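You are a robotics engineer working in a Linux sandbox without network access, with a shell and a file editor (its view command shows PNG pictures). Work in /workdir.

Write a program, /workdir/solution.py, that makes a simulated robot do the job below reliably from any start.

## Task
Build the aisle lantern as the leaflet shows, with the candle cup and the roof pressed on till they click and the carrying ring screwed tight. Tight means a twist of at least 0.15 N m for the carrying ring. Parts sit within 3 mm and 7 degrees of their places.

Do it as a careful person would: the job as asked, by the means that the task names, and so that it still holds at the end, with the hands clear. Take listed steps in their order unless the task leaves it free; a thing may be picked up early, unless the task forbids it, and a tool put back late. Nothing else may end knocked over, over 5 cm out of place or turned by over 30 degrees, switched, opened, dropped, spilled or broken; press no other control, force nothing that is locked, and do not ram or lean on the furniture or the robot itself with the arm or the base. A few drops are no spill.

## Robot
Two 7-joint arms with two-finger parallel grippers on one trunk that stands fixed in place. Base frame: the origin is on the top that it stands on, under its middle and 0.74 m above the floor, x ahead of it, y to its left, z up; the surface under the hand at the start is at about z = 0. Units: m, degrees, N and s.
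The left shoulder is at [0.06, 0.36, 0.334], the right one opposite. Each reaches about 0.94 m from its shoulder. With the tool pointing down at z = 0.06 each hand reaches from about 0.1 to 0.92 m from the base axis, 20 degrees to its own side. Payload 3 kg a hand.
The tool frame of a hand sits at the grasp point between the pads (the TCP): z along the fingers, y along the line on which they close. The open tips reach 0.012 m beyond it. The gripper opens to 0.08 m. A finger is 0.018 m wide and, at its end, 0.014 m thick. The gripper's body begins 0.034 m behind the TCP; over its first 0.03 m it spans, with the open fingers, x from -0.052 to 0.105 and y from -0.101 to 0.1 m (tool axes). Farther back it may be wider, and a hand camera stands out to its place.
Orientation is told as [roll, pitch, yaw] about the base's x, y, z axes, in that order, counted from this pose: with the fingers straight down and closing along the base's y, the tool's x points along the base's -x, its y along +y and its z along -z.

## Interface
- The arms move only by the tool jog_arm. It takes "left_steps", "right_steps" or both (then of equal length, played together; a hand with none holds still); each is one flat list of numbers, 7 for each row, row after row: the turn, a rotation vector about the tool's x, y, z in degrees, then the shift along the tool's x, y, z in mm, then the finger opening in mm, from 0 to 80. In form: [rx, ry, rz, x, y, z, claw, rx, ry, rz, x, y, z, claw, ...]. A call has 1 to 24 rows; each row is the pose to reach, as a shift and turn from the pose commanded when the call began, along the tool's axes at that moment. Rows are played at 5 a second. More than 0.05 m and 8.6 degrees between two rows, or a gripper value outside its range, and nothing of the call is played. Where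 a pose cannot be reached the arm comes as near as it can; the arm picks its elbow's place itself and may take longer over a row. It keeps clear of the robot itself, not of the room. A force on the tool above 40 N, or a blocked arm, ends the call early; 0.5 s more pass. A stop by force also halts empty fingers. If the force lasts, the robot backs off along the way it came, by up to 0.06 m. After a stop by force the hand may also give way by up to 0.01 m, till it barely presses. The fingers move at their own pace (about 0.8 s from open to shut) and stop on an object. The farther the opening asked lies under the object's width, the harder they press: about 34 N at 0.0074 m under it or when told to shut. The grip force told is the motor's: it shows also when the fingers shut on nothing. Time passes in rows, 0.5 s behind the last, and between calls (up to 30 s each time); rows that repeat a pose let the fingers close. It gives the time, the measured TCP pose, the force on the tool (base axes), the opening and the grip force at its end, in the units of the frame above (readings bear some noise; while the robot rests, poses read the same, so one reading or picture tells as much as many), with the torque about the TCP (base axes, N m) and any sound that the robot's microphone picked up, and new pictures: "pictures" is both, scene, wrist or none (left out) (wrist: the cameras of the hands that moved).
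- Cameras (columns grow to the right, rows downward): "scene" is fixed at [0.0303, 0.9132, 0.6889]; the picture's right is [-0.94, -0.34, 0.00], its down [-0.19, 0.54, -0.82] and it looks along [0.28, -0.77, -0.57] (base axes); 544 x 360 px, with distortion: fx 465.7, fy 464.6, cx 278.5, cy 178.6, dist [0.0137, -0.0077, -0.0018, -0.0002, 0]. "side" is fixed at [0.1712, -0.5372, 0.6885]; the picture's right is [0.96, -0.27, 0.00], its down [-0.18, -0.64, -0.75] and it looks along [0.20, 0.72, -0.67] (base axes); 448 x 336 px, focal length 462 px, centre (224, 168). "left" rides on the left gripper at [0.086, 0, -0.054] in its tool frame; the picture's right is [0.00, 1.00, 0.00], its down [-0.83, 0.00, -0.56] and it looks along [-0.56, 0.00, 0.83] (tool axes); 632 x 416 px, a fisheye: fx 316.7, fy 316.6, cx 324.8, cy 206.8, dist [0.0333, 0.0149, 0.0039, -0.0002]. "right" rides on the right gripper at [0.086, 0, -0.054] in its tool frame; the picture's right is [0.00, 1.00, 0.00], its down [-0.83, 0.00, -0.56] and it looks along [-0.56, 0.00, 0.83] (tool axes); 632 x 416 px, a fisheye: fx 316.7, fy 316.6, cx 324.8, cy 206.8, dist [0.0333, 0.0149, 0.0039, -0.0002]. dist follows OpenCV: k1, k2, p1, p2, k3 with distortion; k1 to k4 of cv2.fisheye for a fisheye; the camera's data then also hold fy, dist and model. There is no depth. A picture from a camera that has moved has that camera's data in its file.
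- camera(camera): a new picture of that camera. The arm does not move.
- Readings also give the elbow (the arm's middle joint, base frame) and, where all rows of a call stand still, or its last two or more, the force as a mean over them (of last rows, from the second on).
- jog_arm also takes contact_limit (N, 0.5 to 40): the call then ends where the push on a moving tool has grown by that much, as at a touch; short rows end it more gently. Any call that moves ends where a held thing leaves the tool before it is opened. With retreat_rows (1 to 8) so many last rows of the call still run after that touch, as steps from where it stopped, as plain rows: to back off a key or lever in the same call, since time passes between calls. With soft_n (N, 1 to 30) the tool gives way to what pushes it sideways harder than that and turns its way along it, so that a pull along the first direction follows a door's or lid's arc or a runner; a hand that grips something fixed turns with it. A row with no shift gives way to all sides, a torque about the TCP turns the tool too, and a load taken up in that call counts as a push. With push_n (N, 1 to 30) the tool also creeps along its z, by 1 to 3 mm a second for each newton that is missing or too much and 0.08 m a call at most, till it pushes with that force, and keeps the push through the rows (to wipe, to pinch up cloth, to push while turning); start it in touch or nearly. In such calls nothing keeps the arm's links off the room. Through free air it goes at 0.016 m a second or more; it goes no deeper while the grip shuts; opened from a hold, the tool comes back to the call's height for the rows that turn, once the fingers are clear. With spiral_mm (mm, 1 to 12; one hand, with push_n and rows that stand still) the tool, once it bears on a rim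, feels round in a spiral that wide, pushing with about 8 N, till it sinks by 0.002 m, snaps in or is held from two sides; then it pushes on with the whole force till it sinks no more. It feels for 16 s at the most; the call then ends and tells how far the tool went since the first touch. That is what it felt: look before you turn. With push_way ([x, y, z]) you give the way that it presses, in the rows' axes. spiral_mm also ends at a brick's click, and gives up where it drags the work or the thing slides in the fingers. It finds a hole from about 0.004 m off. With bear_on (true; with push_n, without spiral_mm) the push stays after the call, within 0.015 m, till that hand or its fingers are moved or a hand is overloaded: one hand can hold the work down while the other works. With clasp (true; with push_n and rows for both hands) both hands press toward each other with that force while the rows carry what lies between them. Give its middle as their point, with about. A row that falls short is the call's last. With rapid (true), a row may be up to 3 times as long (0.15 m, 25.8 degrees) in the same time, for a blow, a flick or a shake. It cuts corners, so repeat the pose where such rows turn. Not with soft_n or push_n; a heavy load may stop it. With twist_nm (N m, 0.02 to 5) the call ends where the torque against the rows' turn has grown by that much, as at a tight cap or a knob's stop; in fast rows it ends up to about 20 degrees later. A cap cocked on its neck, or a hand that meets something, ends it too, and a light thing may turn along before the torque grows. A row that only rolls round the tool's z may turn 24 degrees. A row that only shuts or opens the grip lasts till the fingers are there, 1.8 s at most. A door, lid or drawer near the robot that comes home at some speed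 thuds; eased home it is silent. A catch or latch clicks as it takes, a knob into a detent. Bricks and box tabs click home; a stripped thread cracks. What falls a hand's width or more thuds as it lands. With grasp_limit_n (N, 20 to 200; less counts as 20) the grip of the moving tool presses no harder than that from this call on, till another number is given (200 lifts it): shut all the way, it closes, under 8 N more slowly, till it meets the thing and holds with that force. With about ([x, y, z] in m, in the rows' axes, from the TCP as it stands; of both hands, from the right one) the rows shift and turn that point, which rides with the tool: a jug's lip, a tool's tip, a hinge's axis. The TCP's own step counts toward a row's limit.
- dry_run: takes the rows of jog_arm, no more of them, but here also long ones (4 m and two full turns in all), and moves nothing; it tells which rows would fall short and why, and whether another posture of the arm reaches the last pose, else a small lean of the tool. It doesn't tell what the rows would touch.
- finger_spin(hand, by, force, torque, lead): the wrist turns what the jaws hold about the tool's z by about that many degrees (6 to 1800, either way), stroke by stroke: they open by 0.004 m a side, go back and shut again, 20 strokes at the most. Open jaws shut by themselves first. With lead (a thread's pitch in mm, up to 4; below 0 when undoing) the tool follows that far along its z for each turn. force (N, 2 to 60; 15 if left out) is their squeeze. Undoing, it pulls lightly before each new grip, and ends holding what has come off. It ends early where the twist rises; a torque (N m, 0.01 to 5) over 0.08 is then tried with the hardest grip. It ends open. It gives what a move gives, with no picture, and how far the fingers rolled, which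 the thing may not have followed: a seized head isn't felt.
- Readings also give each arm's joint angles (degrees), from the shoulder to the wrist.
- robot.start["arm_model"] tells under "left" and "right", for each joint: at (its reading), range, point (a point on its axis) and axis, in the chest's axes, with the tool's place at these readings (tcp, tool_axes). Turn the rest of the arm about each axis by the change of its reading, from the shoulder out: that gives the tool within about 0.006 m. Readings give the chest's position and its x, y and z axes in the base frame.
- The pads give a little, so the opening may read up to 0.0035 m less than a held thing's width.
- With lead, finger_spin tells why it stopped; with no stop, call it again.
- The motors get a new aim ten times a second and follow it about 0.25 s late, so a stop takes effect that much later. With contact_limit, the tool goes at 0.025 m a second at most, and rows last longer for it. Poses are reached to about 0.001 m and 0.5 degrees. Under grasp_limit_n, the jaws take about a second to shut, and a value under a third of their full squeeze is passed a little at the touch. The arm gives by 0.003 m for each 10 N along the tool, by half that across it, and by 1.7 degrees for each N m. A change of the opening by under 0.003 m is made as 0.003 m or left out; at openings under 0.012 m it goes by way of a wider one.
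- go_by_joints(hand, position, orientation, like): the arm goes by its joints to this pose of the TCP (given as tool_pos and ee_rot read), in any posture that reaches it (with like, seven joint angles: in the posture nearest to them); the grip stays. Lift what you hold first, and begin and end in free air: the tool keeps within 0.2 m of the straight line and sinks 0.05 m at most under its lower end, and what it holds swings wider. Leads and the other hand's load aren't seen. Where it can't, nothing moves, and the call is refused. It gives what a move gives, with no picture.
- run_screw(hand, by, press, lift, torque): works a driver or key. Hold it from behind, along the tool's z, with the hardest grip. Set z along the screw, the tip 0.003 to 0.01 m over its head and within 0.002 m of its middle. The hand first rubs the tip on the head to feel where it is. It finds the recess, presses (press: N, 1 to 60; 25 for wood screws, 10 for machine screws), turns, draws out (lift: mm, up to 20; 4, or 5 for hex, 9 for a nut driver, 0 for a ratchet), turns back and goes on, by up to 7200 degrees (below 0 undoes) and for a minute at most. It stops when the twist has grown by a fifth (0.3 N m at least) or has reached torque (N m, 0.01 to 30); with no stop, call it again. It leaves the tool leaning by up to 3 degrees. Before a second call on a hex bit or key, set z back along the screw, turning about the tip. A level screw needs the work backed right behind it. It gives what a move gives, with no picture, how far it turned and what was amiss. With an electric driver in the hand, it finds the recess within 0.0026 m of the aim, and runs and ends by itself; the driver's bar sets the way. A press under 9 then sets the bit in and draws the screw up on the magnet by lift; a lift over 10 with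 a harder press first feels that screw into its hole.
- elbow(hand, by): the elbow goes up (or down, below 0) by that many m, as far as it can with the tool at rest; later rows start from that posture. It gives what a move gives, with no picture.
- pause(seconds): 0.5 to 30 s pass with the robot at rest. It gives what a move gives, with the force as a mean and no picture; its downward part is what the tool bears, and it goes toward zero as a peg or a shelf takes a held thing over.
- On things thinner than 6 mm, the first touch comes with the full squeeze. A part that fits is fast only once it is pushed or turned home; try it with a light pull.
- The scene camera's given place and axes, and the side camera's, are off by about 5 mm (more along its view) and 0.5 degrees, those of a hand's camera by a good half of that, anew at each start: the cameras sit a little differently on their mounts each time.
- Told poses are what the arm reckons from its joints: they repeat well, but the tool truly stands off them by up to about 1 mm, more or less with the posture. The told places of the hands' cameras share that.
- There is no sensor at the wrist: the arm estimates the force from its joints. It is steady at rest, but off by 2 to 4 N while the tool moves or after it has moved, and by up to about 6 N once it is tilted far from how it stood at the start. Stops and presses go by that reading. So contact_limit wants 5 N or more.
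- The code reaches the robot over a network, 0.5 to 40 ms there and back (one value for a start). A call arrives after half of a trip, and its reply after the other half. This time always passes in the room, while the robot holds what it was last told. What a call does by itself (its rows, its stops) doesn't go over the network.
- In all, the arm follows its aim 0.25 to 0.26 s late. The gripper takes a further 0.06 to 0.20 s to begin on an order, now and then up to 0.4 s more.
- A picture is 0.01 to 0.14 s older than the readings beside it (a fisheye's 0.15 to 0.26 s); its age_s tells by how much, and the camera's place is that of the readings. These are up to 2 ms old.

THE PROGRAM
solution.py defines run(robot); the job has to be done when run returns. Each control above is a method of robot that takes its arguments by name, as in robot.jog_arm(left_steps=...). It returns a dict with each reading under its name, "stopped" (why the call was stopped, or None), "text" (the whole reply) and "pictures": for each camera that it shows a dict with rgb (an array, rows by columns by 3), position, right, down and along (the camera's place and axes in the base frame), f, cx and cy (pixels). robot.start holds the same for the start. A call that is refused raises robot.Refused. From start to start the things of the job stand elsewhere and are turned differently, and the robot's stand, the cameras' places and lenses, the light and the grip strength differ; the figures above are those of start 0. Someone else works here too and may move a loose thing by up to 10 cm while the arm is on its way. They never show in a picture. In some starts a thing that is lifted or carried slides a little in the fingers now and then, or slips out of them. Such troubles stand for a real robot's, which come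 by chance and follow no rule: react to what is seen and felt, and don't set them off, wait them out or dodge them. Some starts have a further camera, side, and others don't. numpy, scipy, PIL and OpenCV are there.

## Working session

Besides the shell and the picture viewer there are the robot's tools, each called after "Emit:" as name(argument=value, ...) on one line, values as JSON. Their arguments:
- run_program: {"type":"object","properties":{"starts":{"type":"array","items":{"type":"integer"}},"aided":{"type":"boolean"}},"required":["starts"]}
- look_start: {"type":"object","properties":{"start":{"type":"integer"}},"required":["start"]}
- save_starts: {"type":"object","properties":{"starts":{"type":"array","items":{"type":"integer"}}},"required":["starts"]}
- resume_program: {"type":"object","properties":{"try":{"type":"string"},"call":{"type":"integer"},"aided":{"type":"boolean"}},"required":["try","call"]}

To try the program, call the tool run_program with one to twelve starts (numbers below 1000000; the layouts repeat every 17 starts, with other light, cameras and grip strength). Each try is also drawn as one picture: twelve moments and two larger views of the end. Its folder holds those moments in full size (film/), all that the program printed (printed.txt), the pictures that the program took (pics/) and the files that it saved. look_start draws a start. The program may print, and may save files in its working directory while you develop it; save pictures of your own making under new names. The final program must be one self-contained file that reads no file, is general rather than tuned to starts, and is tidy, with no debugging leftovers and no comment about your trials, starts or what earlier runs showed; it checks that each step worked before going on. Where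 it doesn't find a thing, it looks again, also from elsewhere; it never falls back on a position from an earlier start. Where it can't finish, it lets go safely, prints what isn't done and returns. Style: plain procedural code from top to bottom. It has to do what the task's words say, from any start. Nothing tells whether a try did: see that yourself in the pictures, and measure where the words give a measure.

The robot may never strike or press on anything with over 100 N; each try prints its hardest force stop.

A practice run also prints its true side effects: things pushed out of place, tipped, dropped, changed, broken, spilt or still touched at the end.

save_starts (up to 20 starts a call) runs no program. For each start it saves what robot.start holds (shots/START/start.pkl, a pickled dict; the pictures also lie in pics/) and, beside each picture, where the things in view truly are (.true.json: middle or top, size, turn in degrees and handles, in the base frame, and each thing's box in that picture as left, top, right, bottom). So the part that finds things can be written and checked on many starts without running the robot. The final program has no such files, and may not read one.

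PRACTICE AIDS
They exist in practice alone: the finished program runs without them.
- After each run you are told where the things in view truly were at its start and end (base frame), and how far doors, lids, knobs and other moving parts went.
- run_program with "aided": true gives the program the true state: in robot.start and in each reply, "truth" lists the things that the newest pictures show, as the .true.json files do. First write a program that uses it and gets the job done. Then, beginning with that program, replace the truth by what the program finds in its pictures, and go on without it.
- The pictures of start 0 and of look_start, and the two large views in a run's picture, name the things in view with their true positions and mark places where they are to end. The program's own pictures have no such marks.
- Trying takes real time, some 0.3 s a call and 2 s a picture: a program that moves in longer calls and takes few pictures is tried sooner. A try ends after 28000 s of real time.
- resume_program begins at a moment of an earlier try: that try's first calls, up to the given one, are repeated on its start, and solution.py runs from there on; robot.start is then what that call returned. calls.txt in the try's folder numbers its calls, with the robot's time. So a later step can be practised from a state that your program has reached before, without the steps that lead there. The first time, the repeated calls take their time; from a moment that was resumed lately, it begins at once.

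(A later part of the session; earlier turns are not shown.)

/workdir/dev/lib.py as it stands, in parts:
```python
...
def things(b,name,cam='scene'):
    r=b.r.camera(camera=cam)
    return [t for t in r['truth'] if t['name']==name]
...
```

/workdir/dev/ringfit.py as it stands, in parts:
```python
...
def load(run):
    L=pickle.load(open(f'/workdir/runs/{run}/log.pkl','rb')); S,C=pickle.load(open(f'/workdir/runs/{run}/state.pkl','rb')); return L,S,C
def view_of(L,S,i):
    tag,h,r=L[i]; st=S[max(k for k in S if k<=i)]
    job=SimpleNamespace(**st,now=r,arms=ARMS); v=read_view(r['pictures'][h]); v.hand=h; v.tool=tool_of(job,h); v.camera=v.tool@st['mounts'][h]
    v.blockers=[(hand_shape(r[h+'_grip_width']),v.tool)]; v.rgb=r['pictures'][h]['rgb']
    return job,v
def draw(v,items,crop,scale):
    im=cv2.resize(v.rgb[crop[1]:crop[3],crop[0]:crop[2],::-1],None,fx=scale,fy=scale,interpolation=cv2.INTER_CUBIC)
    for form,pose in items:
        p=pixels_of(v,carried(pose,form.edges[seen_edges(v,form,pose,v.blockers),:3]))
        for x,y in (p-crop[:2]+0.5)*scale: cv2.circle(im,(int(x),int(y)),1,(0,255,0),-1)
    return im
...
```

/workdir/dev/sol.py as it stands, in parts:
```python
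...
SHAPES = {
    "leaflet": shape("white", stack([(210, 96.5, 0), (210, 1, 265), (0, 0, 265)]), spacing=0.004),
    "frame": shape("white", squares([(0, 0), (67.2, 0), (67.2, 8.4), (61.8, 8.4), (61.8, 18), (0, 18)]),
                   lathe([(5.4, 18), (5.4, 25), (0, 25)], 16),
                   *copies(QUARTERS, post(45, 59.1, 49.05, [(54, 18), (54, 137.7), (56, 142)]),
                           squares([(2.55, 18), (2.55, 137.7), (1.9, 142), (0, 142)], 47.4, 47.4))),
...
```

```bash
cd /workdir; cat src/p5_world.py; ls runs/040_start125; ls runs/040_start125/pics | head -80 | tr '\n' ' '; head -50 runs/040_start125/printed.txt
```

```text
# ---------------------------------------------------------------- keeping track of the things

STATIONS = {"left": (0.36, 0.27, 0.36), "right": (0.33, -0.13, 0.36)}


def group_of(job, name):
    """The things that move along with this one."""
    return next((group for group in (job.lantern, job.rack) if name in group), [name])


def vacant(job, holder, places):
    """The poses of those places in the block or the frame in which no pane stands."""
    panes = [job.things[name] for name in group_of(job, holder) if name in PANES]
    poses = [job.things[holder] @ place for place in places]
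    return [pose for pose in poses if all(distance(pose, pane) > 0.03 for pane in panes)]


def relocate(job, name, pose):
    change = pose @ inverse(job.things[name])
    for member in group_of(job, name):
        job.things[member] = change @ job.things[member]


def standing(job, but=()):
    """The shapes and poses of the things that are not in a hand."""
    held = [load.name for load in job.held.values()]
    return [(shape_of(name), pose) for name, pose in job.things.items() if name not in held and name not in but]


def footprints(job, but):
    """Points of the table that other things and the robot stand on."""
    feet = [grid_of(arm.points[0, :2], 0.05, 0.02) for arm in job.arms.values()] + [grid_of(np.zeros(2), 0.03, 0.02)]
    return np.vstack(feet + [carried(pose, form.shell)[:, :2] for form, pose in standing(job, but)])


def measure_load(view, load):
    """Finds how a held thing sits between the fingers now; it may have slid or swung in them."""
    form = shape_of(load.name)
    spread = (0.002, 0.0004, 0.002, 0.01, 0.04, 0.01)
    pose, match = fit(view, form, view.tool @ load.in_tool, view.tool, spread, view.blockers)
    if match < 0.45:
        for x, z, pitch in itertools.product((0, -0.004, 0.004), (0, 0.004, 0.008), (0, -3, 3, -7, 7)):
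            guess = view.tool @ shift(x, 0, z) @ turn("y", pitch) @ load.in_tool
            other, other_match = fit(view, form, guess, view.tool, spread, view.blockers)
            if other_match > match + 0.03:
                pose, match = other, other_match
    if match > 0.2:
        load.in_tool = inverse(view.tool) @ pose
    return match


def measure_pane(view, load):
    """A held pane shows only its edge, so it is the two ends of that edge which tell how it sits."""
    pose = fit(view, SHAPES["pane"], view.tool @ load.in_tool, view.tool, (1e-6, 0.0005, 1e-6, 0.005, 1e-6, 0.005),
               view.blockers)[0]
    side = np.sign(carried(inverse(pose), view.camera[:3, 3])[0])
    ends = np.array([(0.0485, 0, 0), (0.0485, 0, 0.123), (0.0415, 0, 0.123)]) * [side, 1, 1]
    marks = pixels_of(view, carried(pose, ends))
    rows = np.arange(marks[0, 1] - 40, marks[2, 1] + 40, 0.1)
    line = np.column_stack([np.polyval(np.polyfit(marks[:, 1], marks[:, 0], 1), rows), rows])
    before, after = (sampled(view.lab, line + (0, offset)) for offset in (-1, 1))
    beyond = sampled(view.lab, line - (0, 3))
    pale = np.hypot(beyond[:, 1], beyond[:, 2]) < 0.2 * (beyond[:, 0] + 16)
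    change = np.linalg.norm((after - before) * CHANNEL_WEIGHTS, axis=1)
    paired = np.minimum(change, 2 * np.interp(rows + marks[2, 1] - marks[1, 1], rows, ndimage.maximum_filter(change, 60)))
    merits = np.array([(after - before)[:, 1:] @ (0.5, 1) * pale, change + paired])
    merits *= np.exp(-((rows - marks[:2, 1:]) / 25) ** 2)
    found, clear = rows[np.argmax(merits, axis=1)], merits.max(axis=1) > 5

    def moved(step):
        return shift(step[0], 0, step[1]) @ turn("y", step[2])

    def misfit(step):
        ends_seen = pixels_of(view, carried(view.tool @ moved(step) @ inverse(view.tool) @ pose, ends[:2]))
        return np.r_[(ends_seen[:, 1] - found) * clear * 2, step / (0.001, 0.001, 0.7)]

    load.in_tool = moved(least_squares(misfit, np.zeros(3), x_scale=(0.001, 0.001, 1)).x) @ inverse(view.tool) @ pose


def take_view(job, hand):
    """A picture from the camera of a hand at rest."""
    job.now = job.robot.pause(seconds=0.5)
    take_note(job)
    view = read_view(job.robot.camera(camera=hand)["pictures"][hand])
    view.hand, view.tool = hand, tool_of(job, hand)
    view.camera = view.tool @ job.mounts[hand]
    view.blockers = [(hand_shape(job.now[hand + "_grip_width"]), view.tool)]
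    if hand in job.held:
        load = job.held[hand]
        (measure_pane if kind_of(load.name) == "pane" else measure_load)(view, load)
        view.blockers.append((shape_of(load.name), view.tool @ load.in_tool))
    view.maps = colour_maps(view, table_behind(view, job.table, view.blockers))
    return view


def wick_shows(view, candle):
    """Up to 1 if the wick shows on a lying candle, down to -1 if it plainly does not, 0 if the view cannot tell."""
    wick = np.array([(0, 0, z) for z in np.arange(0.051, 0.0551, 0.001)])
    pixels, across = edge_pixels(view, np.hstack([wick, unit(wick)]), candle)
    seen = inside(view, pixels, 10) & unhidden(view, carried(candle, wick), view.blockers + [(SHAPES["candle"], candle)])
    scale = view.focal[0] / distance(candle, view.camera)
    steps = np.arange(-0.006, 0.0061, 0.0005) * scale
    redness = sampled(view.lab, pixels[:, None] + steps[:, None] * across[:, None]).mean(axis=0) @ (-0.3, 1, 0)
    ridge = np.max(np.minimum(redness[:-12], redness[12:]) - redness[6:-6])
    return np.clip(ridge * 1000 / min(scale, 2500) - 1, -1, 1) * seen.mean() ** 2 * min(scale / 2000, 1)


def wick_up(views, candle, last):
    """The pose of a lying candle, turned end for end if its wick is at the other end."""
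    return max(candle, candle @ shift(z=0.0492) @ turn("x", 180),
               key=lambda pose: sum(wick_shows(view, pose) for view in views) + 0.2 * pose[:3, 2] @ last[:3, 2])


def both_ways(pane):
    """The pose of a pane, and its pose if the other end is taken for its foot."""
    return pane, pane @ shift(z=0.123) @ turn("y", 180)


def identify(job, views, name, rests, middle, reach):
    """The pose at which the thing best explains colours and edges in the views, or None if it does so nowhere."""
    form, last = shape_of(name), job.things.get(name)
    group = group_of(job, name)
    if last is None:
        riders = [("pane", slot) for slot in SLOTS if name == "block"]
    else:
        riders = [(rider, inverse(last) @ job.things[rider]) for rider in group if rider != name]
    same_colour = [(rider, pose) for rider, pose in riders if shape_of(rider).colour == form.colour]
    whole = joined([(name, np.eye(4))] + same_colour) if same_colour else GLASS if name in PANES else form
    but = group + ["block"] * (name in PANES)
    taken = footprints(job, but)
    guesses = [(0, guess) for turns in rests for guess in search(views, whole, turns, middle, reach, taken)]
    guesses += [(0, shift(*middle) @ turns[0]) for turns in rests if name in job.dropped and len(turns) == 1]
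    best, best_score = None, 0
    for bonus, guess in ([] if last is None else [(0.05, last)]) + guesses:
        view = max(views, key=lambda view: likeness([view], whole, guess[None])[0] / distance(guess, view.camera))
        blockers = view.blockers + standing(job, but) + [(shape_of(rider), guess @ pose) for rider, pose in riders]
        pose, match = fit_on_table(view, form, guess, blockers, kind_of(name) in PERIODS or lies(guess))
        score = match + likeness(views, whole, pose[None])[0]
        if (score > 0.75 or bonus and match > 0.36) and score + bonus > best_score:
            best, best_score = pose, score + bonus
    return wick_up(views, best, last) if name == "candle" and best is not None and lean(best) > 85 else best


def rests_of(job, name):
    """The poses in which a thing may be met on the table, in lists of those that lean alike."""
    headings = [turn("z", angle) for angle in range(0, 360, 30)]
    if name == "ring":
        return [[turned @ rest for rest in RING_RESTS for turned in headings]]
    if name in PANES:
        return [[turn("z", angle) @ shift(z=foot) @ FLAT @ turn("x", slope) for angle in range(0, 360, 10)]
                for foot, slope in ((0, 0), (0.0317, 0), (0.034, 16), (0.048, 23))]
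    rests = [[turn("z", angle) for angle in range(0, PERIODS.get(name, 1), 15)]]
    if name in job.dropped:
        rests += [[turned @ shift(z=0.018 * np.sin(np.radians(tilt))) @ turn("y", tilt) for turned in headings]
                  for tilt in TIPPED.get(name, ())]
        rests += [[HEADSTANDS[name]]] if name in HEADSTANDS else []
    return rests


def locate(job, views, name, round_about=True):
    """Looks for a thing at the place where it was last, and round about. Returns whether it was found."""
    last = job.things[name]
    middle = carried(last, (shape_of(name).low + shape_of(name).high) / 2)[:2]
    rests = rests_of(job, name)
    if name in ("frame", "roof", "block"):
        rests = [[turn("z", angle) @ last for angle in (0, -12, 12, -24, 24, -36, 36)]]
    pose = identify(job, views, name, rests if round_about else [], middle, 0.12)
    if pose is not None:
        relocate(job, name, pose)
    return pose is not None


def discover(job, views, name):
    """Looks for a thing all over the table. Returns whether it was found."""
    pose = identify(job, views, name, rests_of(job, name), (0.38, 0.05), (0.38, 0.6))
    if pose is not None:
        job.things[name] = pose
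    return pose is not None


def look_round(job, hand, place):
    """Up to four views from a place over the table, with the wrist rolled on by a quarter turn each time."""
    arm = job.arms[hand]
    postures, costs = easiest_postures(job, hand, (shift(*place) @ DOWN)[None])
    postures = np.repeat(postures, 4, axis=0)
    postures[:, 6] = (arm.low[6] + arm.high[6]) / 2 + np.array([-135, -45, 45, 135])
    views = []
    for index in range(4 if np.isfinite(costs[0]) else 0):
        with suppress(NoWay):
            travel(job, hand, None, np.roll(postures, -index, axis=0))
            views.append(take_view(job, hand))
    return views


def set_mount(job, hand, mount, views):
    job.mounts[hand] = mount
    for view in views:
        view.camera = view.tool @ mount
        view.maps = colour_maps(view, table_behind(view, job.table, view.blockers))


def first_survey(job):
    """Finds the table and every thing on it, and how the cameras sit on the hands."""
    views = {hand: look_round(job, hand, STATIONS[hand]) for hand in HANDS}
    if not all(views.values()):
        raise Trouble("the hands cannot get over the table")
    everything = views["left"] + views["right"]
    job.table, job.wall = find_table(everything)
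    for hand in HANDS:
        mounts = [mount_by_fingers(view, job.now[hand + "_grip_width"]) for view in views[hand][:2]]
        set_mount(job, hand, max(mounts, key=lambda result: result[1])[0], views[hand])
    names = [name for name in SHAPES if name != "pane"]
    missing = [name for name in names if not discover(job, everything, name)]
    for hand in HANDS:
        set_mount(job, hand, tilt_of_camera(views[hand], job.things) @ job.mounts[hand], views[hand])
    for hand, place in (("right", (0.42, 0.1, 0.33)), ("left", (0.42, 0.4, 0.36)), ("right", (0.42, -0.32, 0.33))):
        if missing:
            everything += look_round(job, hand, place)
            missing = [name for name in missing if not discover(job, everything, name)]
    if set(missing) - {"leaflet"}:
        raise Trouble("cannot find the " + ", the ".join(missing))
    job.rack += PANES
    job.things.update({pane: job.things["block"] @ slot for pane, slot in zip(PANES, SLOTS)})


def outlooks(job, name):
    """Yields more and more views: from over the place where a thing was last, then from all over the table."""
    places = grid_of((0.38, 0.05), (0.14, 0.36), 0.02)
    places = places[cdist(places, [arm.points[0, :2] for arm in job.arms.values()]).min(axis=1) > 0.31]
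    nearest = places[np.argmin(np.linalg.norm(places - job.things[name][:2, 3], axis=1))]
    first, second = HANDS if nearest[1] > 0.05 else HANDS[::-1]
    views = []
    for hand, place in ((first, (*nearest, 0.33)), (second, STATIONS[second]), (first, STATIONS[first]),
                        ("right", (0.42, 0.1, 0.36))):
        views = views + look_round(job, hand, place)
        if views:
            yield views


def find_again(job, name):
    """Looks from several places for a thing that is not where it was."""
    for views in outlooks(job, name):
        if locate(job, views, name) or (len(views) > 4 and group_of(job, name) == [name] and discover(job, views, name)):
            return
    raise Trouble(f"cannot find the {name}")


def sight_pane(job, views, name, place, play):
    """How well the views are explained by a pane that has slid along its foot by up to that much from a place and
    leans a little, and its pose with the slide measured."""
    form, others = SHAPES["pane"], standing(job, [name])
    guesses = np.array([place @ shift(slide) @ turn("x", tilt)
                        for slide in np.arange(-play, play + 0.001, 0.004) for tilt in range(-3, 4)])
    guess = guesses[np.argmax(likeness(views, form, guesses, gap=0.004))]
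    sightings = [(0, difference(place, guess)[0], 100)]
    for view in views:
        pose, match = best_fit(view, form, [guess @ turn("x", tilt) for tilt in (0, -2, 2)], guess,
                               (0.004, 0.0005, 0.0005, 0.015, 0.005, 0.005), view.blockers + others)
        sightings.append((match + likeness([view], form, pose[None], gap=0.004)[0], difference(place, pose)[0],
                          len(seen_edges(view, form, guess, view.blockers + others))))
    sightings = np.array(sightings)
    score, slide = np.average(sightings[:, :2], axis=0, weights=sightings[:, 2])
    return score, place @ shift(slide)


def find_pane(job, name):
    """Finds a fallen pane in a free slot, leaning from there on its neighbour, in a free groove, or lying flat."""
    for views in outlooks(job, name):
        if not locate(job, views, "block", round_about=False):
            locate(job, views, "block")
        slots = vacant(job, "block", SLOTS)
        slots += [slot @ shift(z=0.021) @ turn("x", -27 * side) for slot in slots for side in (-1, 1)
                  if any(distance(slot @ shift(0, 0.048 * side), job.things[pane]) < 0.02 for pane in job.rack[1:])]
        sightings = [(*sight_pane(job, views, name, slot, 0.036), job.rack) for slot in slots]
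        sightings += [(*sight_pane(job, views, name, groove, 0), job.lantern) for groove in vacant(job, "frame", GROOVES)]
        score, pose, group = max(sightings, key=lambda sighting: sighting[0])
        if score < 0.75 and locate(job, views, name) and lies_flat(name, job.things[name]):
            return
        if score > 0.62:
            job.things[name] = pose
            group.append(name)
            return
    raise Trouble(f"cannot find the {name}")
calls.txt
film
film.png
log.pkl
pics
printed.txt
solution.py
state.pkl
trace.txt
000_left.json 000_left.png 000_right.json 000_right.png 000_scene.json 000_scene.png 000_side.json 000_side.png 008_left.json 008_left.png 011_left.json 011_left.png 015_left.json 015_left.png 018_left.json 018_left.png 026_right.json 026_right.png 030_right.json 030_right.png 033_right.json 033_right.png 037_right.json 037_right.png 042_right.json 042_right.png 046_right.json 046_right.png 057_right.json 057_right.png 063_right.json 063_right.png 067_right.json 067_right.png 075_right.json 075_right.png 079_right.json 079_right.png 085_right.json 085_right.png 099_left.json 099_left.png 102_left.json 102_left.png 108_left.json 108_left.png 115_left.json 115_left.png 128_right.json 128_right.png 132_right.json 132_right.png 140_right.json 140_right.png 143_right.json 143_right.png 149_right.json 149_right.png 156_right.json 156_right.png 159_right.json 159_right.png 167_right.json 167_right.png 170_right.json 170_right.png 175_right.json 175_right.png 181_right.json 181_right.png 185_right.json 185_right.png 192_right.json 192_right.png 195_right.json 195_right.png 200_right.json 200_right.png 207_right.json 207_right.png 
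```

```bash
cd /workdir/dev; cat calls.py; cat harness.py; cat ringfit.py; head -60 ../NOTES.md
```

```text
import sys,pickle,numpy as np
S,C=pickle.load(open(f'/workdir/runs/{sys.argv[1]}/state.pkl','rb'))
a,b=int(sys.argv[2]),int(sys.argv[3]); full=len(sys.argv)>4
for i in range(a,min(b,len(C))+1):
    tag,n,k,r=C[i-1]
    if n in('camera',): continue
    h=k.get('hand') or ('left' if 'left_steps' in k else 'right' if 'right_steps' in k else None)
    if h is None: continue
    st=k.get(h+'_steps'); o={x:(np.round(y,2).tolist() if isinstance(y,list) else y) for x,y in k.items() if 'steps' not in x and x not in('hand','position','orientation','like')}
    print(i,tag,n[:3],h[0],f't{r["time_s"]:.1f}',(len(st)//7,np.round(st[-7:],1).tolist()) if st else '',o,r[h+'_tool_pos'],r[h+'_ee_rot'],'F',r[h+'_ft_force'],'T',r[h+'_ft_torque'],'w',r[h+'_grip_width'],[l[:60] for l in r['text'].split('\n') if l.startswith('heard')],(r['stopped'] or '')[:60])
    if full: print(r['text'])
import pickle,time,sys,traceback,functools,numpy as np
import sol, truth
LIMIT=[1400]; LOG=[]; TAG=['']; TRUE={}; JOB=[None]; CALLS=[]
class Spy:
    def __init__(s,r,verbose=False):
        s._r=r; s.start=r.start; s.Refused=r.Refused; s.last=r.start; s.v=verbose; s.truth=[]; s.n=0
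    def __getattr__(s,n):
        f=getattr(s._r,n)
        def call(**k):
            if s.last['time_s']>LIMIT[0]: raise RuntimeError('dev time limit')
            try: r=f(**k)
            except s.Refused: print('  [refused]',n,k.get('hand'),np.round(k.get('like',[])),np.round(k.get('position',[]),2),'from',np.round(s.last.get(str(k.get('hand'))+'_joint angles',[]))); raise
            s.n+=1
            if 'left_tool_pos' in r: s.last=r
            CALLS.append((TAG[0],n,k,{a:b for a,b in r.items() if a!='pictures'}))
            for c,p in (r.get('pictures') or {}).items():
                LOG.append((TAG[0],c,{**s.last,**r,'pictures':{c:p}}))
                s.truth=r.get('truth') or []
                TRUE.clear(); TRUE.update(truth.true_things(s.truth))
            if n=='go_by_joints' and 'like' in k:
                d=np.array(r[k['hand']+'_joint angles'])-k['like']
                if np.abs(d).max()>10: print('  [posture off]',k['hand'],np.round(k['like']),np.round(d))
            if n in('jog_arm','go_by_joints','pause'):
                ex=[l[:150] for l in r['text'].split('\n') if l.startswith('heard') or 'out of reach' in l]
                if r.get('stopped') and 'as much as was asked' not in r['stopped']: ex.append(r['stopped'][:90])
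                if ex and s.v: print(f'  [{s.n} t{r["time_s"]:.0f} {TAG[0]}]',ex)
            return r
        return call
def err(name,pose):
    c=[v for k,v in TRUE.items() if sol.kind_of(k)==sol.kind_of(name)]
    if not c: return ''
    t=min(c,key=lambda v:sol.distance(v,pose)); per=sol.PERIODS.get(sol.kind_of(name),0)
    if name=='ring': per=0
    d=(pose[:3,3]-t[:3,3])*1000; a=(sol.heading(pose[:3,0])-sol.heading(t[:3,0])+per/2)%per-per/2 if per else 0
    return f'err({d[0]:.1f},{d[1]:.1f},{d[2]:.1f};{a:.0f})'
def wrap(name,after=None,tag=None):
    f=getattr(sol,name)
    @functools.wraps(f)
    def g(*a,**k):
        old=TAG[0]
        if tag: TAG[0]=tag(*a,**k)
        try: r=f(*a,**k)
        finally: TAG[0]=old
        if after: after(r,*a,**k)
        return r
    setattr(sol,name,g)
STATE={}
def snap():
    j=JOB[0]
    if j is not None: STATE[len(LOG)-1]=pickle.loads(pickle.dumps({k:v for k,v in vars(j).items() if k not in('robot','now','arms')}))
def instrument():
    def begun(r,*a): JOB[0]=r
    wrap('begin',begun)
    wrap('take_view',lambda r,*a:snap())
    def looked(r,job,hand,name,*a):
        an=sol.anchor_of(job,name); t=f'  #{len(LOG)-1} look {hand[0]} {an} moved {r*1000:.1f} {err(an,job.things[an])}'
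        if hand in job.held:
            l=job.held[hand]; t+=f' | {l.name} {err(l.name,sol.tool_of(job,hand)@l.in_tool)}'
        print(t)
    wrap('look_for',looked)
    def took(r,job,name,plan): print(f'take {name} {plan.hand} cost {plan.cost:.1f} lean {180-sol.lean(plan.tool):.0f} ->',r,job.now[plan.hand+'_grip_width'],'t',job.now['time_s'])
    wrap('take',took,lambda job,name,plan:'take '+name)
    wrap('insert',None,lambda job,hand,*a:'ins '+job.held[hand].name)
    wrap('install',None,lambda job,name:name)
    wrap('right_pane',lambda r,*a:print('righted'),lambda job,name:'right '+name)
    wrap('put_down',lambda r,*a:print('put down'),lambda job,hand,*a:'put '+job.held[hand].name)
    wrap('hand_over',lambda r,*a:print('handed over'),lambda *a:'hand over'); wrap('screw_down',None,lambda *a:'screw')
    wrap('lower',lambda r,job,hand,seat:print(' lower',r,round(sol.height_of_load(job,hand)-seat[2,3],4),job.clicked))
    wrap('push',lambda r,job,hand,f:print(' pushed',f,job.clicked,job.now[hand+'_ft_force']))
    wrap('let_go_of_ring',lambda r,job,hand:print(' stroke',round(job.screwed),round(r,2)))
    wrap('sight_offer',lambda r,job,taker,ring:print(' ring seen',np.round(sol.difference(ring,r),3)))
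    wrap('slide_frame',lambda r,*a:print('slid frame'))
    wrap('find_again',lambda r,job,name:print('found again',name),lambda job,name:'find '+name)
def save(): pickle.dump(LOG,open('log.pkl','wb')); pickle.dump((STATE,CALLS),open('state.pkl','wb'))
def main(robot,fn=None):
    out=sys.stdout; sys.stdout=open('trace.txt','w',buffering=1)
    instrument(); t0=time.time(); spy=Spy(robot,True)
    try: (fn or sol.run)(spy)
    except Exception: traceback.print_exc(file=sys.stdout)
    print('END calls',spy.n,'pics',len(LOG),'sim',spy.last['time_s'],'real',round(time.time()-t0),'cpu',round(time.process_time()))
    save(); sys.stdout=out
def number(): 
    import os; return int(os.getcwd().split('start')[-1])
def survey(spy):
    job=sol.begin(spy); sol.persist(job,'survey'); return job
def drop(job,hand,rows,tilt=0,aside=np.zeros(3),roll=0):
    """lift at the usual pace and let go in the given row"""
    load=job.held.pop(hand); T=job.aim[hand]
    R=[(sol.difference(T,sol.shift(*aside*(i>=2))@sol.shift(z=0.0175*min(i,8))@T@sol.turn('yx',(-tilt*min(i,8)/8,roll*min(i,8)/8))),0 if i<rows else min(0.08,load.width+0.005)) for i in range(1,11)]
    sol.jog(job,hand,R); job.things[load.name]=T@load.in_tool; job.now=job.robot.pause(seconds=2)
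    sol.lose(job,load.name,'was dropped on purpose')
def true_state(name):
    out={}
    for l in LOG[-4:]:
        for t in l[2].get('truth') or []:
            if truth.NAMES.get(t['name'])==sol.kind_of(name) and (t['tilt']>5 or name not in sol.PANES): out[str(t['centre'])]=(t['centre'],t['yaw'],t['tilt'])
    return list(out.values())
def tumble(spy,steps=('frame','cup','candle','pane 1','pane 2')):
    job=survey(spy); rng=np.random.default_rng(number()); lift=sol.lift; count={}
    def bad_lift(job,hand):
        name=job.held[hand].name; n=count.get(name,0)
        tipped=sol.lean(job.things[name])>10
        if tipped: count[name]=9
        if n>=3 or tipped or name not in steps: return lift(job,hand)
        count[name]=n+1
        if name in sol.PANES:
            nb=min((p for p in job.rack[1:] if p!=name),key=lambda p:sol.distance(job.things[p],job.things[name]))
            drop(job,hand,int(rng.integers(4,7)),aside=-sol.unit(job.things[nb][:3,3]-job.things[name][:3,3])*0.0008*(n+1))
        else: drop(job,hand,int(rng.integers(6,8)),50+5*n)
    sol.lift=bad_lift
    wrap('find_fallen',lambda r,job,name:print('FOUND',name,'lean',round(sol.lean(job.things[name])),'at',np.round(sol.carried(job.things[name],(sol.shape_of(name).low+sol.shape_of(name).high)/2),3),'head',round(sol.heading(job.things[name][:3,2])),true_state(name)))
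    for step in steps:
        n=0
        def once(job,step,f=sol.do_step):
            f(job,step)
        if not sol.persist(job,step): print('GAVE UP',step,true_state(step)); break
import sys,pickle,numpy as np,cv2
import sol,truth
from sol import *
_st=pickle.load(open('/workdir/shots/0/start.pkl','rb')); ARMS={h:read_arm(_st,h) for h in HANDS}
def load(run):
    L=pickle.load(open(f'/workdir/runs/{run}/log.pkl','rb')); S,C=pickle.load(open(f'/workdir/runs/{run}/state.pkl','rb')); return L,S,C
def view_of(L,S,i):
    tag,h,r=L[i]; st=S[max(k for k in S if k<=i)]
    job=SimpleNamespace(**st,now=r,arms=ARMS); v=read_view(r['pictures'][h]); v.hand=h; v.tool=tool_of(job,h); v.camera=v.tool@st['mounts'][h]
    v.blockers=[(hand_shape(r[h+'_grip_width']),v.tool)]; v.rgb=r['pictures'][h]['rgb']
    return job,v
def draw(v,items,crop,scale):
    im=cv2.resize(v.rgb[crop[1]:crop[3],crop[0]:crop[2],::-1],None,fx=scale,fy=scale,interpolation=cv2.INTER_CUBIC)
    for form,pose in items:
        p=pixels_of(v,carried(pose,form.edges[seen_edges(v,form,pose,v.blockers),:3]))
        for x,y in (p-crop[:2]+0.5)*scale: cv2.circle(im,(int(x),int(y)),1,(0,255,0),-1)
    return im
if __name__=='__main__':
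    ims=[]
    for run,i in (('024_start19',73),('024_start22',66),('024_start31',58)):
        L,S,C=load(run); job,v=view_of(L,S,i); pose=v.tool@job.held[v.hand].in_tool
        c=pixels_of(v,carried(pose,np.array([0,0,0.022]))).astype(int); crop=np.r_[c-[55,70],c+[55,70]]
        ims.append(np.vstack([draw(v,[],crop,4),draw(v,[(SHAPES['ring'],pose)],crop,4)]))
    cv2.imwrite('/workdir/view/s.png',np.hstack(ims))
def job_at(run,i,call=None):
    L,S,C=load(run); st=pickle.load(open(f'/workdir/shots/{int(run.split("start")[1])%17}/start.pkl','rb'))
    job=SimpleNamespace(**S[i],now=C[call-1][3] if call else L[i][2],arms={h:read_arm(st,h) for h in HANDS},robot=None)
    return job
```

```bash
cd /workdir/dev; export OMP_NUM_THREADS=1; sed -n 1,75p ../runs/040_start125/trace.txt | cut -c1-170
```

```text
  #8 look r frame moved 3.5 
  #9 look r frame moved 0.3 
take frame right cost 0.2 lean 0 -> True 0.0139 t 76.0
  #10 look r frame moved 0.4 
slid frame
  #11 look r cup moved 1.9 
  #12 look r cup moved 0.4 
take cup right cost 0.6 lean 0 -> True 0.0445 t 104.6
  #13 look r frame moved 0.5  | cup 
  #14 look r frame moved 1.5  | cup 
 lower True 0.0022 False
  #15 look r frame moved 0.8  | cup 
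  [69 t128 cup] ['heard: snap']
 pushed 22 True [-1.3, -9.4, 20.8]
  #16 look l candle moved 2.7 
  #17 look l candle moved 0.4 
take candle left cost 2.5 lean 52 -> True 0.0352 t 160.0
put down
  #20 look r candle moved 0.6 
  #21 look r candle moved 0.6 
take candle right cost 0.7 lean 0 -> True 0.0354 t 205.3
  #22 look r frame moved 0.3  | candle 
  #23 look r frame moved 0.4  | candle 
 lower True 0.0006 False
  #24 look r frame moved 0.4  | candle 
  #25 look r block moved 2.3 
  #26 look r block moved 0.2 
take pane 1 right cost 0.9 lean 0 -> True 0.0027 t 248.4
  #27 look r frame moved 0.7  | pane 1 
  #28 look r frame moved 0.2  | pane 1 
 lower True 0.0003 False
  #29 look r frame moved 0.1  | pane 1 
  #30 look r block moved 0.8 
  #31 look r block moved 0.3 
take pane 2 right cost 1.0 lean 0 -> True 0.0027 t 289.5
  #32 look r frame moved 0.7  | pane 2 
  #33 look r frame moved 0.6  | pane 2 
 lower True 0.0004 False
  #34 look r frame moved 0.6  | pane 2 
  #35 look r block moved 0.3 
  #36 look r block moved 0.3 
take pane 3 right cost 1.8 lean 15 -> True 0.0027 t 329.9
  #37 look r frame moved 0.7  | pane 3 
  #38 look r frame moved 0.4  | pane 3 
 lower True 0.0 False
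  #39 look r frame moved 0.8  | pane 3 
  #40 look l block moved 1.1 
  #41 look l block moved 0.1 
take pane 4 left cost 3.0 lean 30 -> True 0.0027 t 380.2
  #42 look l frame moved 1.1  | pane 4 
  #43 look l frame moved 0.8  | pane 4 
 lower False 0.1204 False
  #44 look l frame moved 0.1  | pane 4 
  #45 look l frame moved 0.6  | pane 4 
 lower False 0.1205 False
  #46 look l frame moved 1.0  | pane 4 
  #47 look l frame moved 0.8  | pane 4 
 lower False 0.1206 False
  #48 look l frame moved 0.3  | pane 4 
  #49 look l frame moved 0.4  | pane 4 
 lower False 0.1206 False
  #50 look l frame moved 0.5  | pane 4 
  #51 look l frame moved 0.5  | pane 4 
 lower False 0.1205 False
  #52 look l frame moved 0.4  | pane 4 
  #53 look l frame moved 0.4  | pane 4 
 lower False 0.1208 False
pane 4: the pane 4 does not go in
  #54 look l frame moved 0.5  | pane 4 
  #55 look l frame moved 0.4  | pane 4 
 lower False 0.1201 False
  #56 look l frame moved 0.9  | pane 4 
  #57 look l frame moved 0.7  | pane 4 
 lower False 0.1203 False
  #58 look l frame moved 0.3  | pane 4 
```

```bash
cd /workdir/dev; export OMP_NUM_THREADS=1; python3 - <<'E'
import pickle
S,C=pickle.load(open('/workdir/runs/040_start125/state.pkl','rb'))
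idx=[i+1 for i,c in enumerate(C) if c[0]=='ins pane 4']
print(idx[:3])
E
python3 calls.py 040_start125 196 250 | cut -c1-230 | grep -v "pau " | tail -32
cat > t_tmp.py <<'E'
from ringfit import *
L,S,C=load('040_start125')
ims=[]
for i in (42,43):
    job,v=view_of(L,S,i+1 if False else i)
    jb=SimpleNamespace(**S[i+1])
    pose=v.tool@job.held['left'].in_tool
    crop=np.array([160,0,500,416])
    a=draw(v,[],crop,2); b=draw(v,[(SHAPES['pane'],pose),(SHAPES['frame'],jb.things['frame'])],crop,2)
    ims=[a,b]
cv2.imwrite('/workdir/view/s.png',np.hstack(ims))
E
python3 t_tmp.py
```

```text
[207, 208, 209]
196 take pane 4 go_ r t365.3  {} [0.1629, -0.1806, 0.8273] [0.2, 0.0, -0.4] F [1.5, 0.7, 0.0] T [-0.2, -0.05, -0.13] w 0.0217 [] 
197 take pane 4 go_ l t367.4  {} [0.3564, 0.0596, 0.5926] [-5.8, 14.4, -32.0] F [0.7, 1.4, 1.0] T [-0.13, -0.06, 0.05] w 0.0217 [] 
198 take pane 4 go_ l t369.4  {} [0.338, 0.0902, 0.262] [0.0, 30.1, -1.9] F [1.4, 0.8, 0.7] T [-0.11, -0.12, 0.11] w 0.0217 [] 
201 take pane 4 jog l t375.7 (4, [-0.0, 0.0, 0.0, -52.2, -0.1, 92.3, 22.0]) {'contact_limit': 10} [0.3365, 0.0903, 0.1564] [0.0, 30.1, -2.0] F [0.2, 1.5, 2.3] T [-0.19, -0.17, 0.24] w 0.0217 [] 
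204 take pane 4 jog l t379.1 (2, [0.0, -0.0, -0.0, -16.9, -0.1, 29.5, 22.0]) {'contact_limit': 8} [0.3362, 0.0901, 0.1223] [0.0, 30.1, -2.0] F [0.7, 2.1, 0.7] T [-0.21, -0.13, 0.11] w 0.0217 [] 
205 take pane 4 jog l t380.2 (1, [0.0, 0.0, 0.0, 0.0, 0.0, 0.0, 0.0]) {'grasp_limit_n': 200} [0.3362, 0.0901, 0.1223] [-0.1, 30.1, -2.0] F [0.7, 1.9, 0.8] T [-0.22, -0.13, 0.12] w 0.0027 [] 
206 pane 4 jog l t382.3 (8, [-0.0, -0.0, 0.0, 70.0, 0.0, -121.2, 0.0]) {} [0.3369, 0.0899, 0.2619] [0.0, 30.1, -2.0] F [-0.3, 2.2, -0.4] T [-0.36, -0.19, 0.12] w 0.0027 [] 
207 ins pane 4 go_ l t384.4  {} [0.2414, 0.1792, 0.3911] [18.4, 25.0, -48.9] F [-0.7, 0.9, -2.0] T [0.11, -0.22, -0.23] w 0.0027 [] 
208 ins pane 4 go_ l t385.6  {} [0.1293, 0.1119, 0.2737] [-0.2, 30.0, -82.3] F [-0.1, 1.4, -1.1] T [0.08, -0.14, -0.05] w 0.0027 [] 
211 ins pane 4 jog l t388.1 (2, [-0.1, 0.2, 0.2, 2.8, 0.8, 11.6, 0.0]) {'contact_limit': 10} [0.1288, 0.1206, 0.2657] [-0.2, 30.0, -82.2] F [-1.5, 0.7, -1.9] T [0.18, -0.28, -0.08] w 0.0027 [] 
214 ins pane 4 jog l t393.9 (21, [0.1, 0.0, -0.2, -10.2, -0.3, 17.1, 0.0]) {'contact_limit': 7} [0.1298, 0.1118, 0.2528] [0.0, 33.8, -82.2] F [-0.6, 1.0, 0.8] T [0.24, -0.08, -0.08] w 0.0027 [] stopped in row 19 (left hand): the f
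215 ins pane 4 jog l t395.0 (3, [0.0, 0.0, -0.0, 11.8, 0.0, -17.6, 0.0]) {} [0.1298, 0.1126, 0.2733] [0.1, 32.5, -82.1] F [-1.1, 1.8, -1.2] T [0.17, -0.22, -0.13] w 0.0027 [] 
216 ins pane 4 go_ l t396.0  {} [0.1288, 0.1203, 0.275] [-0.1, 30.3, -82.2] F [-2.1, 2.9, -1.0] T [0.02, -0.31, -0.15] w 0.0027 [] 
219 ins pane 4 jog l t398.4 (2, [0.0, -0.0, -0.1, -5.1, 0.1, 8.6, 0.0]) {'contact_limit': 10} [0.1287, 0.12, 0.2652] [-0.1, 30.2, -82.2] F [-0.6, 1.3, -1.3] T [-0.02, -0.21, -0.02] w 0.0027 [] 
222 ins pane 4 jog l t404.1 (21, [-0.1, -0.0, 0.2, -9.6, -0.0, 17.5, 0.0]) {'contact_limit': 7} [0.1299, 0.1125, 0.2529] [-0.1, 33.7, -82.2] F [-0.5, 0.8, 1.3] T [0.43, -0.07, -0.01] w 0.0027 [] stopped in row 19 (left hand): the 
223 ins pane 4 jog l t405.2 (3, [-0.0, -0.0, 0.0, 12.5, -0.0, -18.7, 0.0]) {} [0.1298, 0.1127, 0.2746] [0.1, 32.6, -82.1] F [-2.7, 2.4, -2.6] T [0.22, -0.33, -0.23] w 0.0027 [] 
224 ins pane 4 go_ l t406.3  {} [0.1286, 0.1206, 0.275] [0.1, 30.4, -82.2] F [-1.8, 2.4, -2.1] T [0.0, -0.24, -0.09] w 0.0027 [] 
227 ins pane 4 jog l t408.7 (2, [-0.0, 0.0, 0.1, -5.4, 0.7, 8.4, 0.0]) {'contact_limit': 10} [0.1295, 0.12, 0.2654] [0.1, 30.5, -82.2] F [-1.0, 0.6, -2.1] T [0.2, -0.1, -0.05] w 0.0027 [] 
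230 ins pane 4 jog l t414.4 (21, [0.1, 0.0, -0.2, -9.4, -0.2, 17.5, 0.0]) {'contact_limit': 7} [0.1302, 0.1124, 0.2533] [0.1, 33.3, -82.1] F [-2.3, 1.6, -0.6] T [0.19, -0.35, -0.15] w 0.0027 [] stopped in row 19 (left hand): the f
231 ins pane 4 jog l t415.6 (3, [0.0, -0.0, 0.0, 12.1, 0.0, -18.4, 0.0]) {} [0.1301, 0.1131, 0.2747] [0.1, 32.6, -82.1] F [-0.8, 0.6, -2.4] T [0.34, -0.18, -0.14] w 0.0027 [] 
232 ins pane 4 go_ l t416.6  {} [0.1287, 0.1208, 0.275] [0.0, 30.4, -82.2] F [-0.4, -0.3, -1.0] T [0.33, -0.24, -0.19] w 0.0027 [] 
235 ins pane 4 jog l t418.9 (2, [-0.1, -0.0, 0.1, -5.5, -0.0, 8.5, 0.0]) {'contact_limit': 10} [0.1288, 0.1206, 0.2655] [0.0, 30.4, -82.2] F [-1.9, 1.6, -1.0] T [0.06, -0.28, -0.1] w 0.0027 [] 
238 ins pane 4 jog l t424.6 (21, [-0.1, -0.0, 0.1, -9.8, 0.1, 17.4, 0.0]) {'contact_limit': 7} [0.1304, 0.1132, 0.2531] [-0.3, 33.3, -82.3] F [-1.8, 1.2, 0.6] T [0.26, -0.29, -0.08] w 0.0027 [] stopped in row 19 (left hand): the f
239 ins pane 4 jog l t425.8 (3, [0.0, -0.0, 0.0, 12.3, -0.1, -18.7, 0.0]) {} [0.1297, 0.113, 0.2744] [-0.2, 32.6, -82.3] F [-0.9, 0.5, -1.3] T [0.2, -0.17, -0.21] w 0.0027 [] 
240 ins pane 4 go_ l t426.8  {} [0.1288, 0.1207, 0.2752] [0.1, 30.3, -82.1] F [0.4, 1.1, -0.6] T [0.1, -0.08, -0.11] w 0.0027 [] 
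243 ins pane 4 jog l t429.2 (2, [0.1, 0.0, -0.1, -5.4, -0.0, 8.4, 0.0]) {'contact_limit': 10} [0.1291, 0.1205, 0.2655] [0.1, 30.3, -82.1] F [-0.6, 3.0, -2.0] T [-0.13, -0.27, -0.01] w 0.0027 [] 
246 ins pane 4 jog l t435.0 (21, [0.1, -0.0, -0.1, -10.0, -0.1, 17.3, 0.0]) {'contact_limit': 7} [0.1301, 0.1124, 0.253] [-0.1, 33.5, -82.3] F [-2.0, 2.4, 1.6] T [0.12, -0.29, -0.15] w 0.0027 [] stopped in row 19 (left hand): the 
247 ins pane 4 jog l t436.1 (3, [-0.0, -0.0, -0.0, 12.3, -0.0, -18.6, 0.0]) {} [0.1299, 0.1126, 0.2743] [0.0, 32.7, -82.2] F [-2.0, 1.8, -1.9] T [0.06, -0.33, -0.2] w 0.0027 [] 
248 ins pane 4 go_ l t437.1  {} [0.1288, 0.1203, 0.2749] [0.0, 30.0, -82.2] F [0.1, 0.6, -1.0] T [0.14, -0.01, -0.12] w 0.0027 [] 
```

View /workdir/view/s.png

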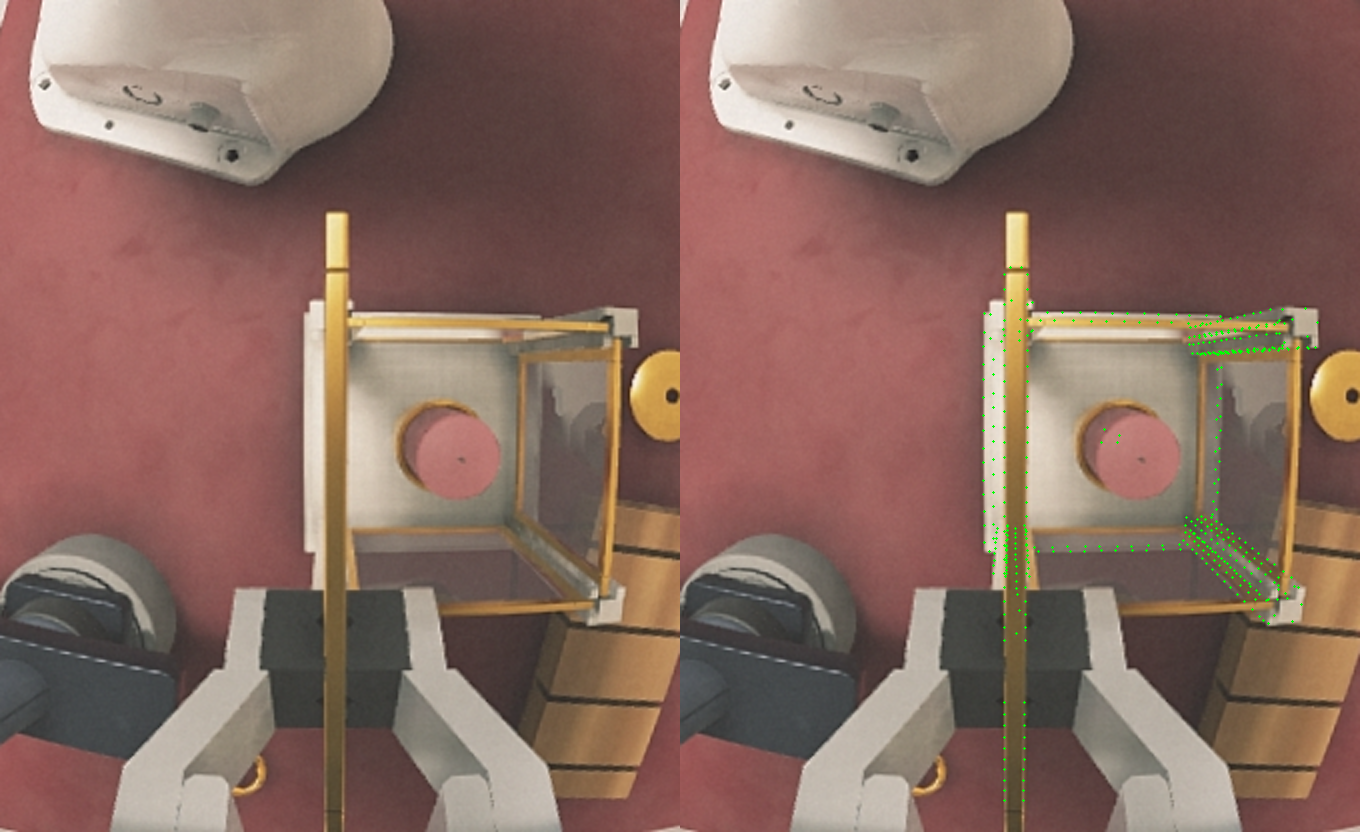

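```bash
cd /workdir/runs; grep -c "lower False" 03[45]_*/trace.txt 040_*/trace.txt | grep -v ":0"; grep -h "take pane" 03[45]_*/trace.txt 040_*/trace.txt | awk '{print $4,$8}' | sort | uniq -c; grep -B3 "lower False" 03[45]_*/trace.txt $(ls 040_*/trace.txt | grep -v 125) | cut -c1-140 | head -40; grep "take pane.*lean [3-9]" 0[34]*/trace.txt | head -20
```

```text
034_start108/trace.txt:1
040_start125/trace.txt:60
     34 left 0
      6 left 15
      1 left 30
    100 right 0
      5 right 15
034_start108/trace.txt-take candle right cost 0.7 lean 0 -> True 0.0354 t 211.6
034_start108/trace.txt-  #22 look r frame moved 1.4  | candle 
034_start108/trace.txt-  #23 look r frame moved 1.2  | candle 
034_start108/trace.txt: lower False 0.0126 False
031_start0/trace.txt:take pane 1 left cost 0.5 lean 45 -> True 0.0025 t 315.7
031_start0/trace.txt:take pane 1 left cost 0.5 lean 45 -> True 0.0025 t 421.2
031_start1/trace.txt:take pane 2 right cost 0.8 lean 45 -> True 0.0025 t 311.4
031_start1/trace.txt:take pane 2 right cost 0.8 lean 45 -> True 0.0025 t 418.9
031_start12/trace.txt:take pane 1 left cost 0.9 lean 45 -> False 0.0759 t 316.2
031_start13/trace.txt:take pane 2 right cost 0.7 lean 45 -> False 0.0756 t 338.5
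031_start2/trace.txt:take pane 3 right cost 0.8 lean 45 -> False 0.0757 t 279.9
032_start2/trace.txt:take pane 3 right cost 0.8 lean 45 -> True 0.0026 t 302.6
033_start0/trace.txt:take pane 1 left cost 0.5 lean 45 -> True 0.0025 t 351.5
033_start12/trace.txt:take pane 1 left cost 1.2 lean 45 -> True 0.0027 t 428.9
033_start13/trace.txt:take pane 2 right cost 0.7 lean 45 -> True 0.0026 t 351.2
033_start8/trace.txt:take pane 1 right cost 0.9 lean 45 -> True 0.0025 t 316.8
040_start125/trace.txt:take pane 4 left cost 3.0 lean 30 -> True 0.0027 t 380.2
```

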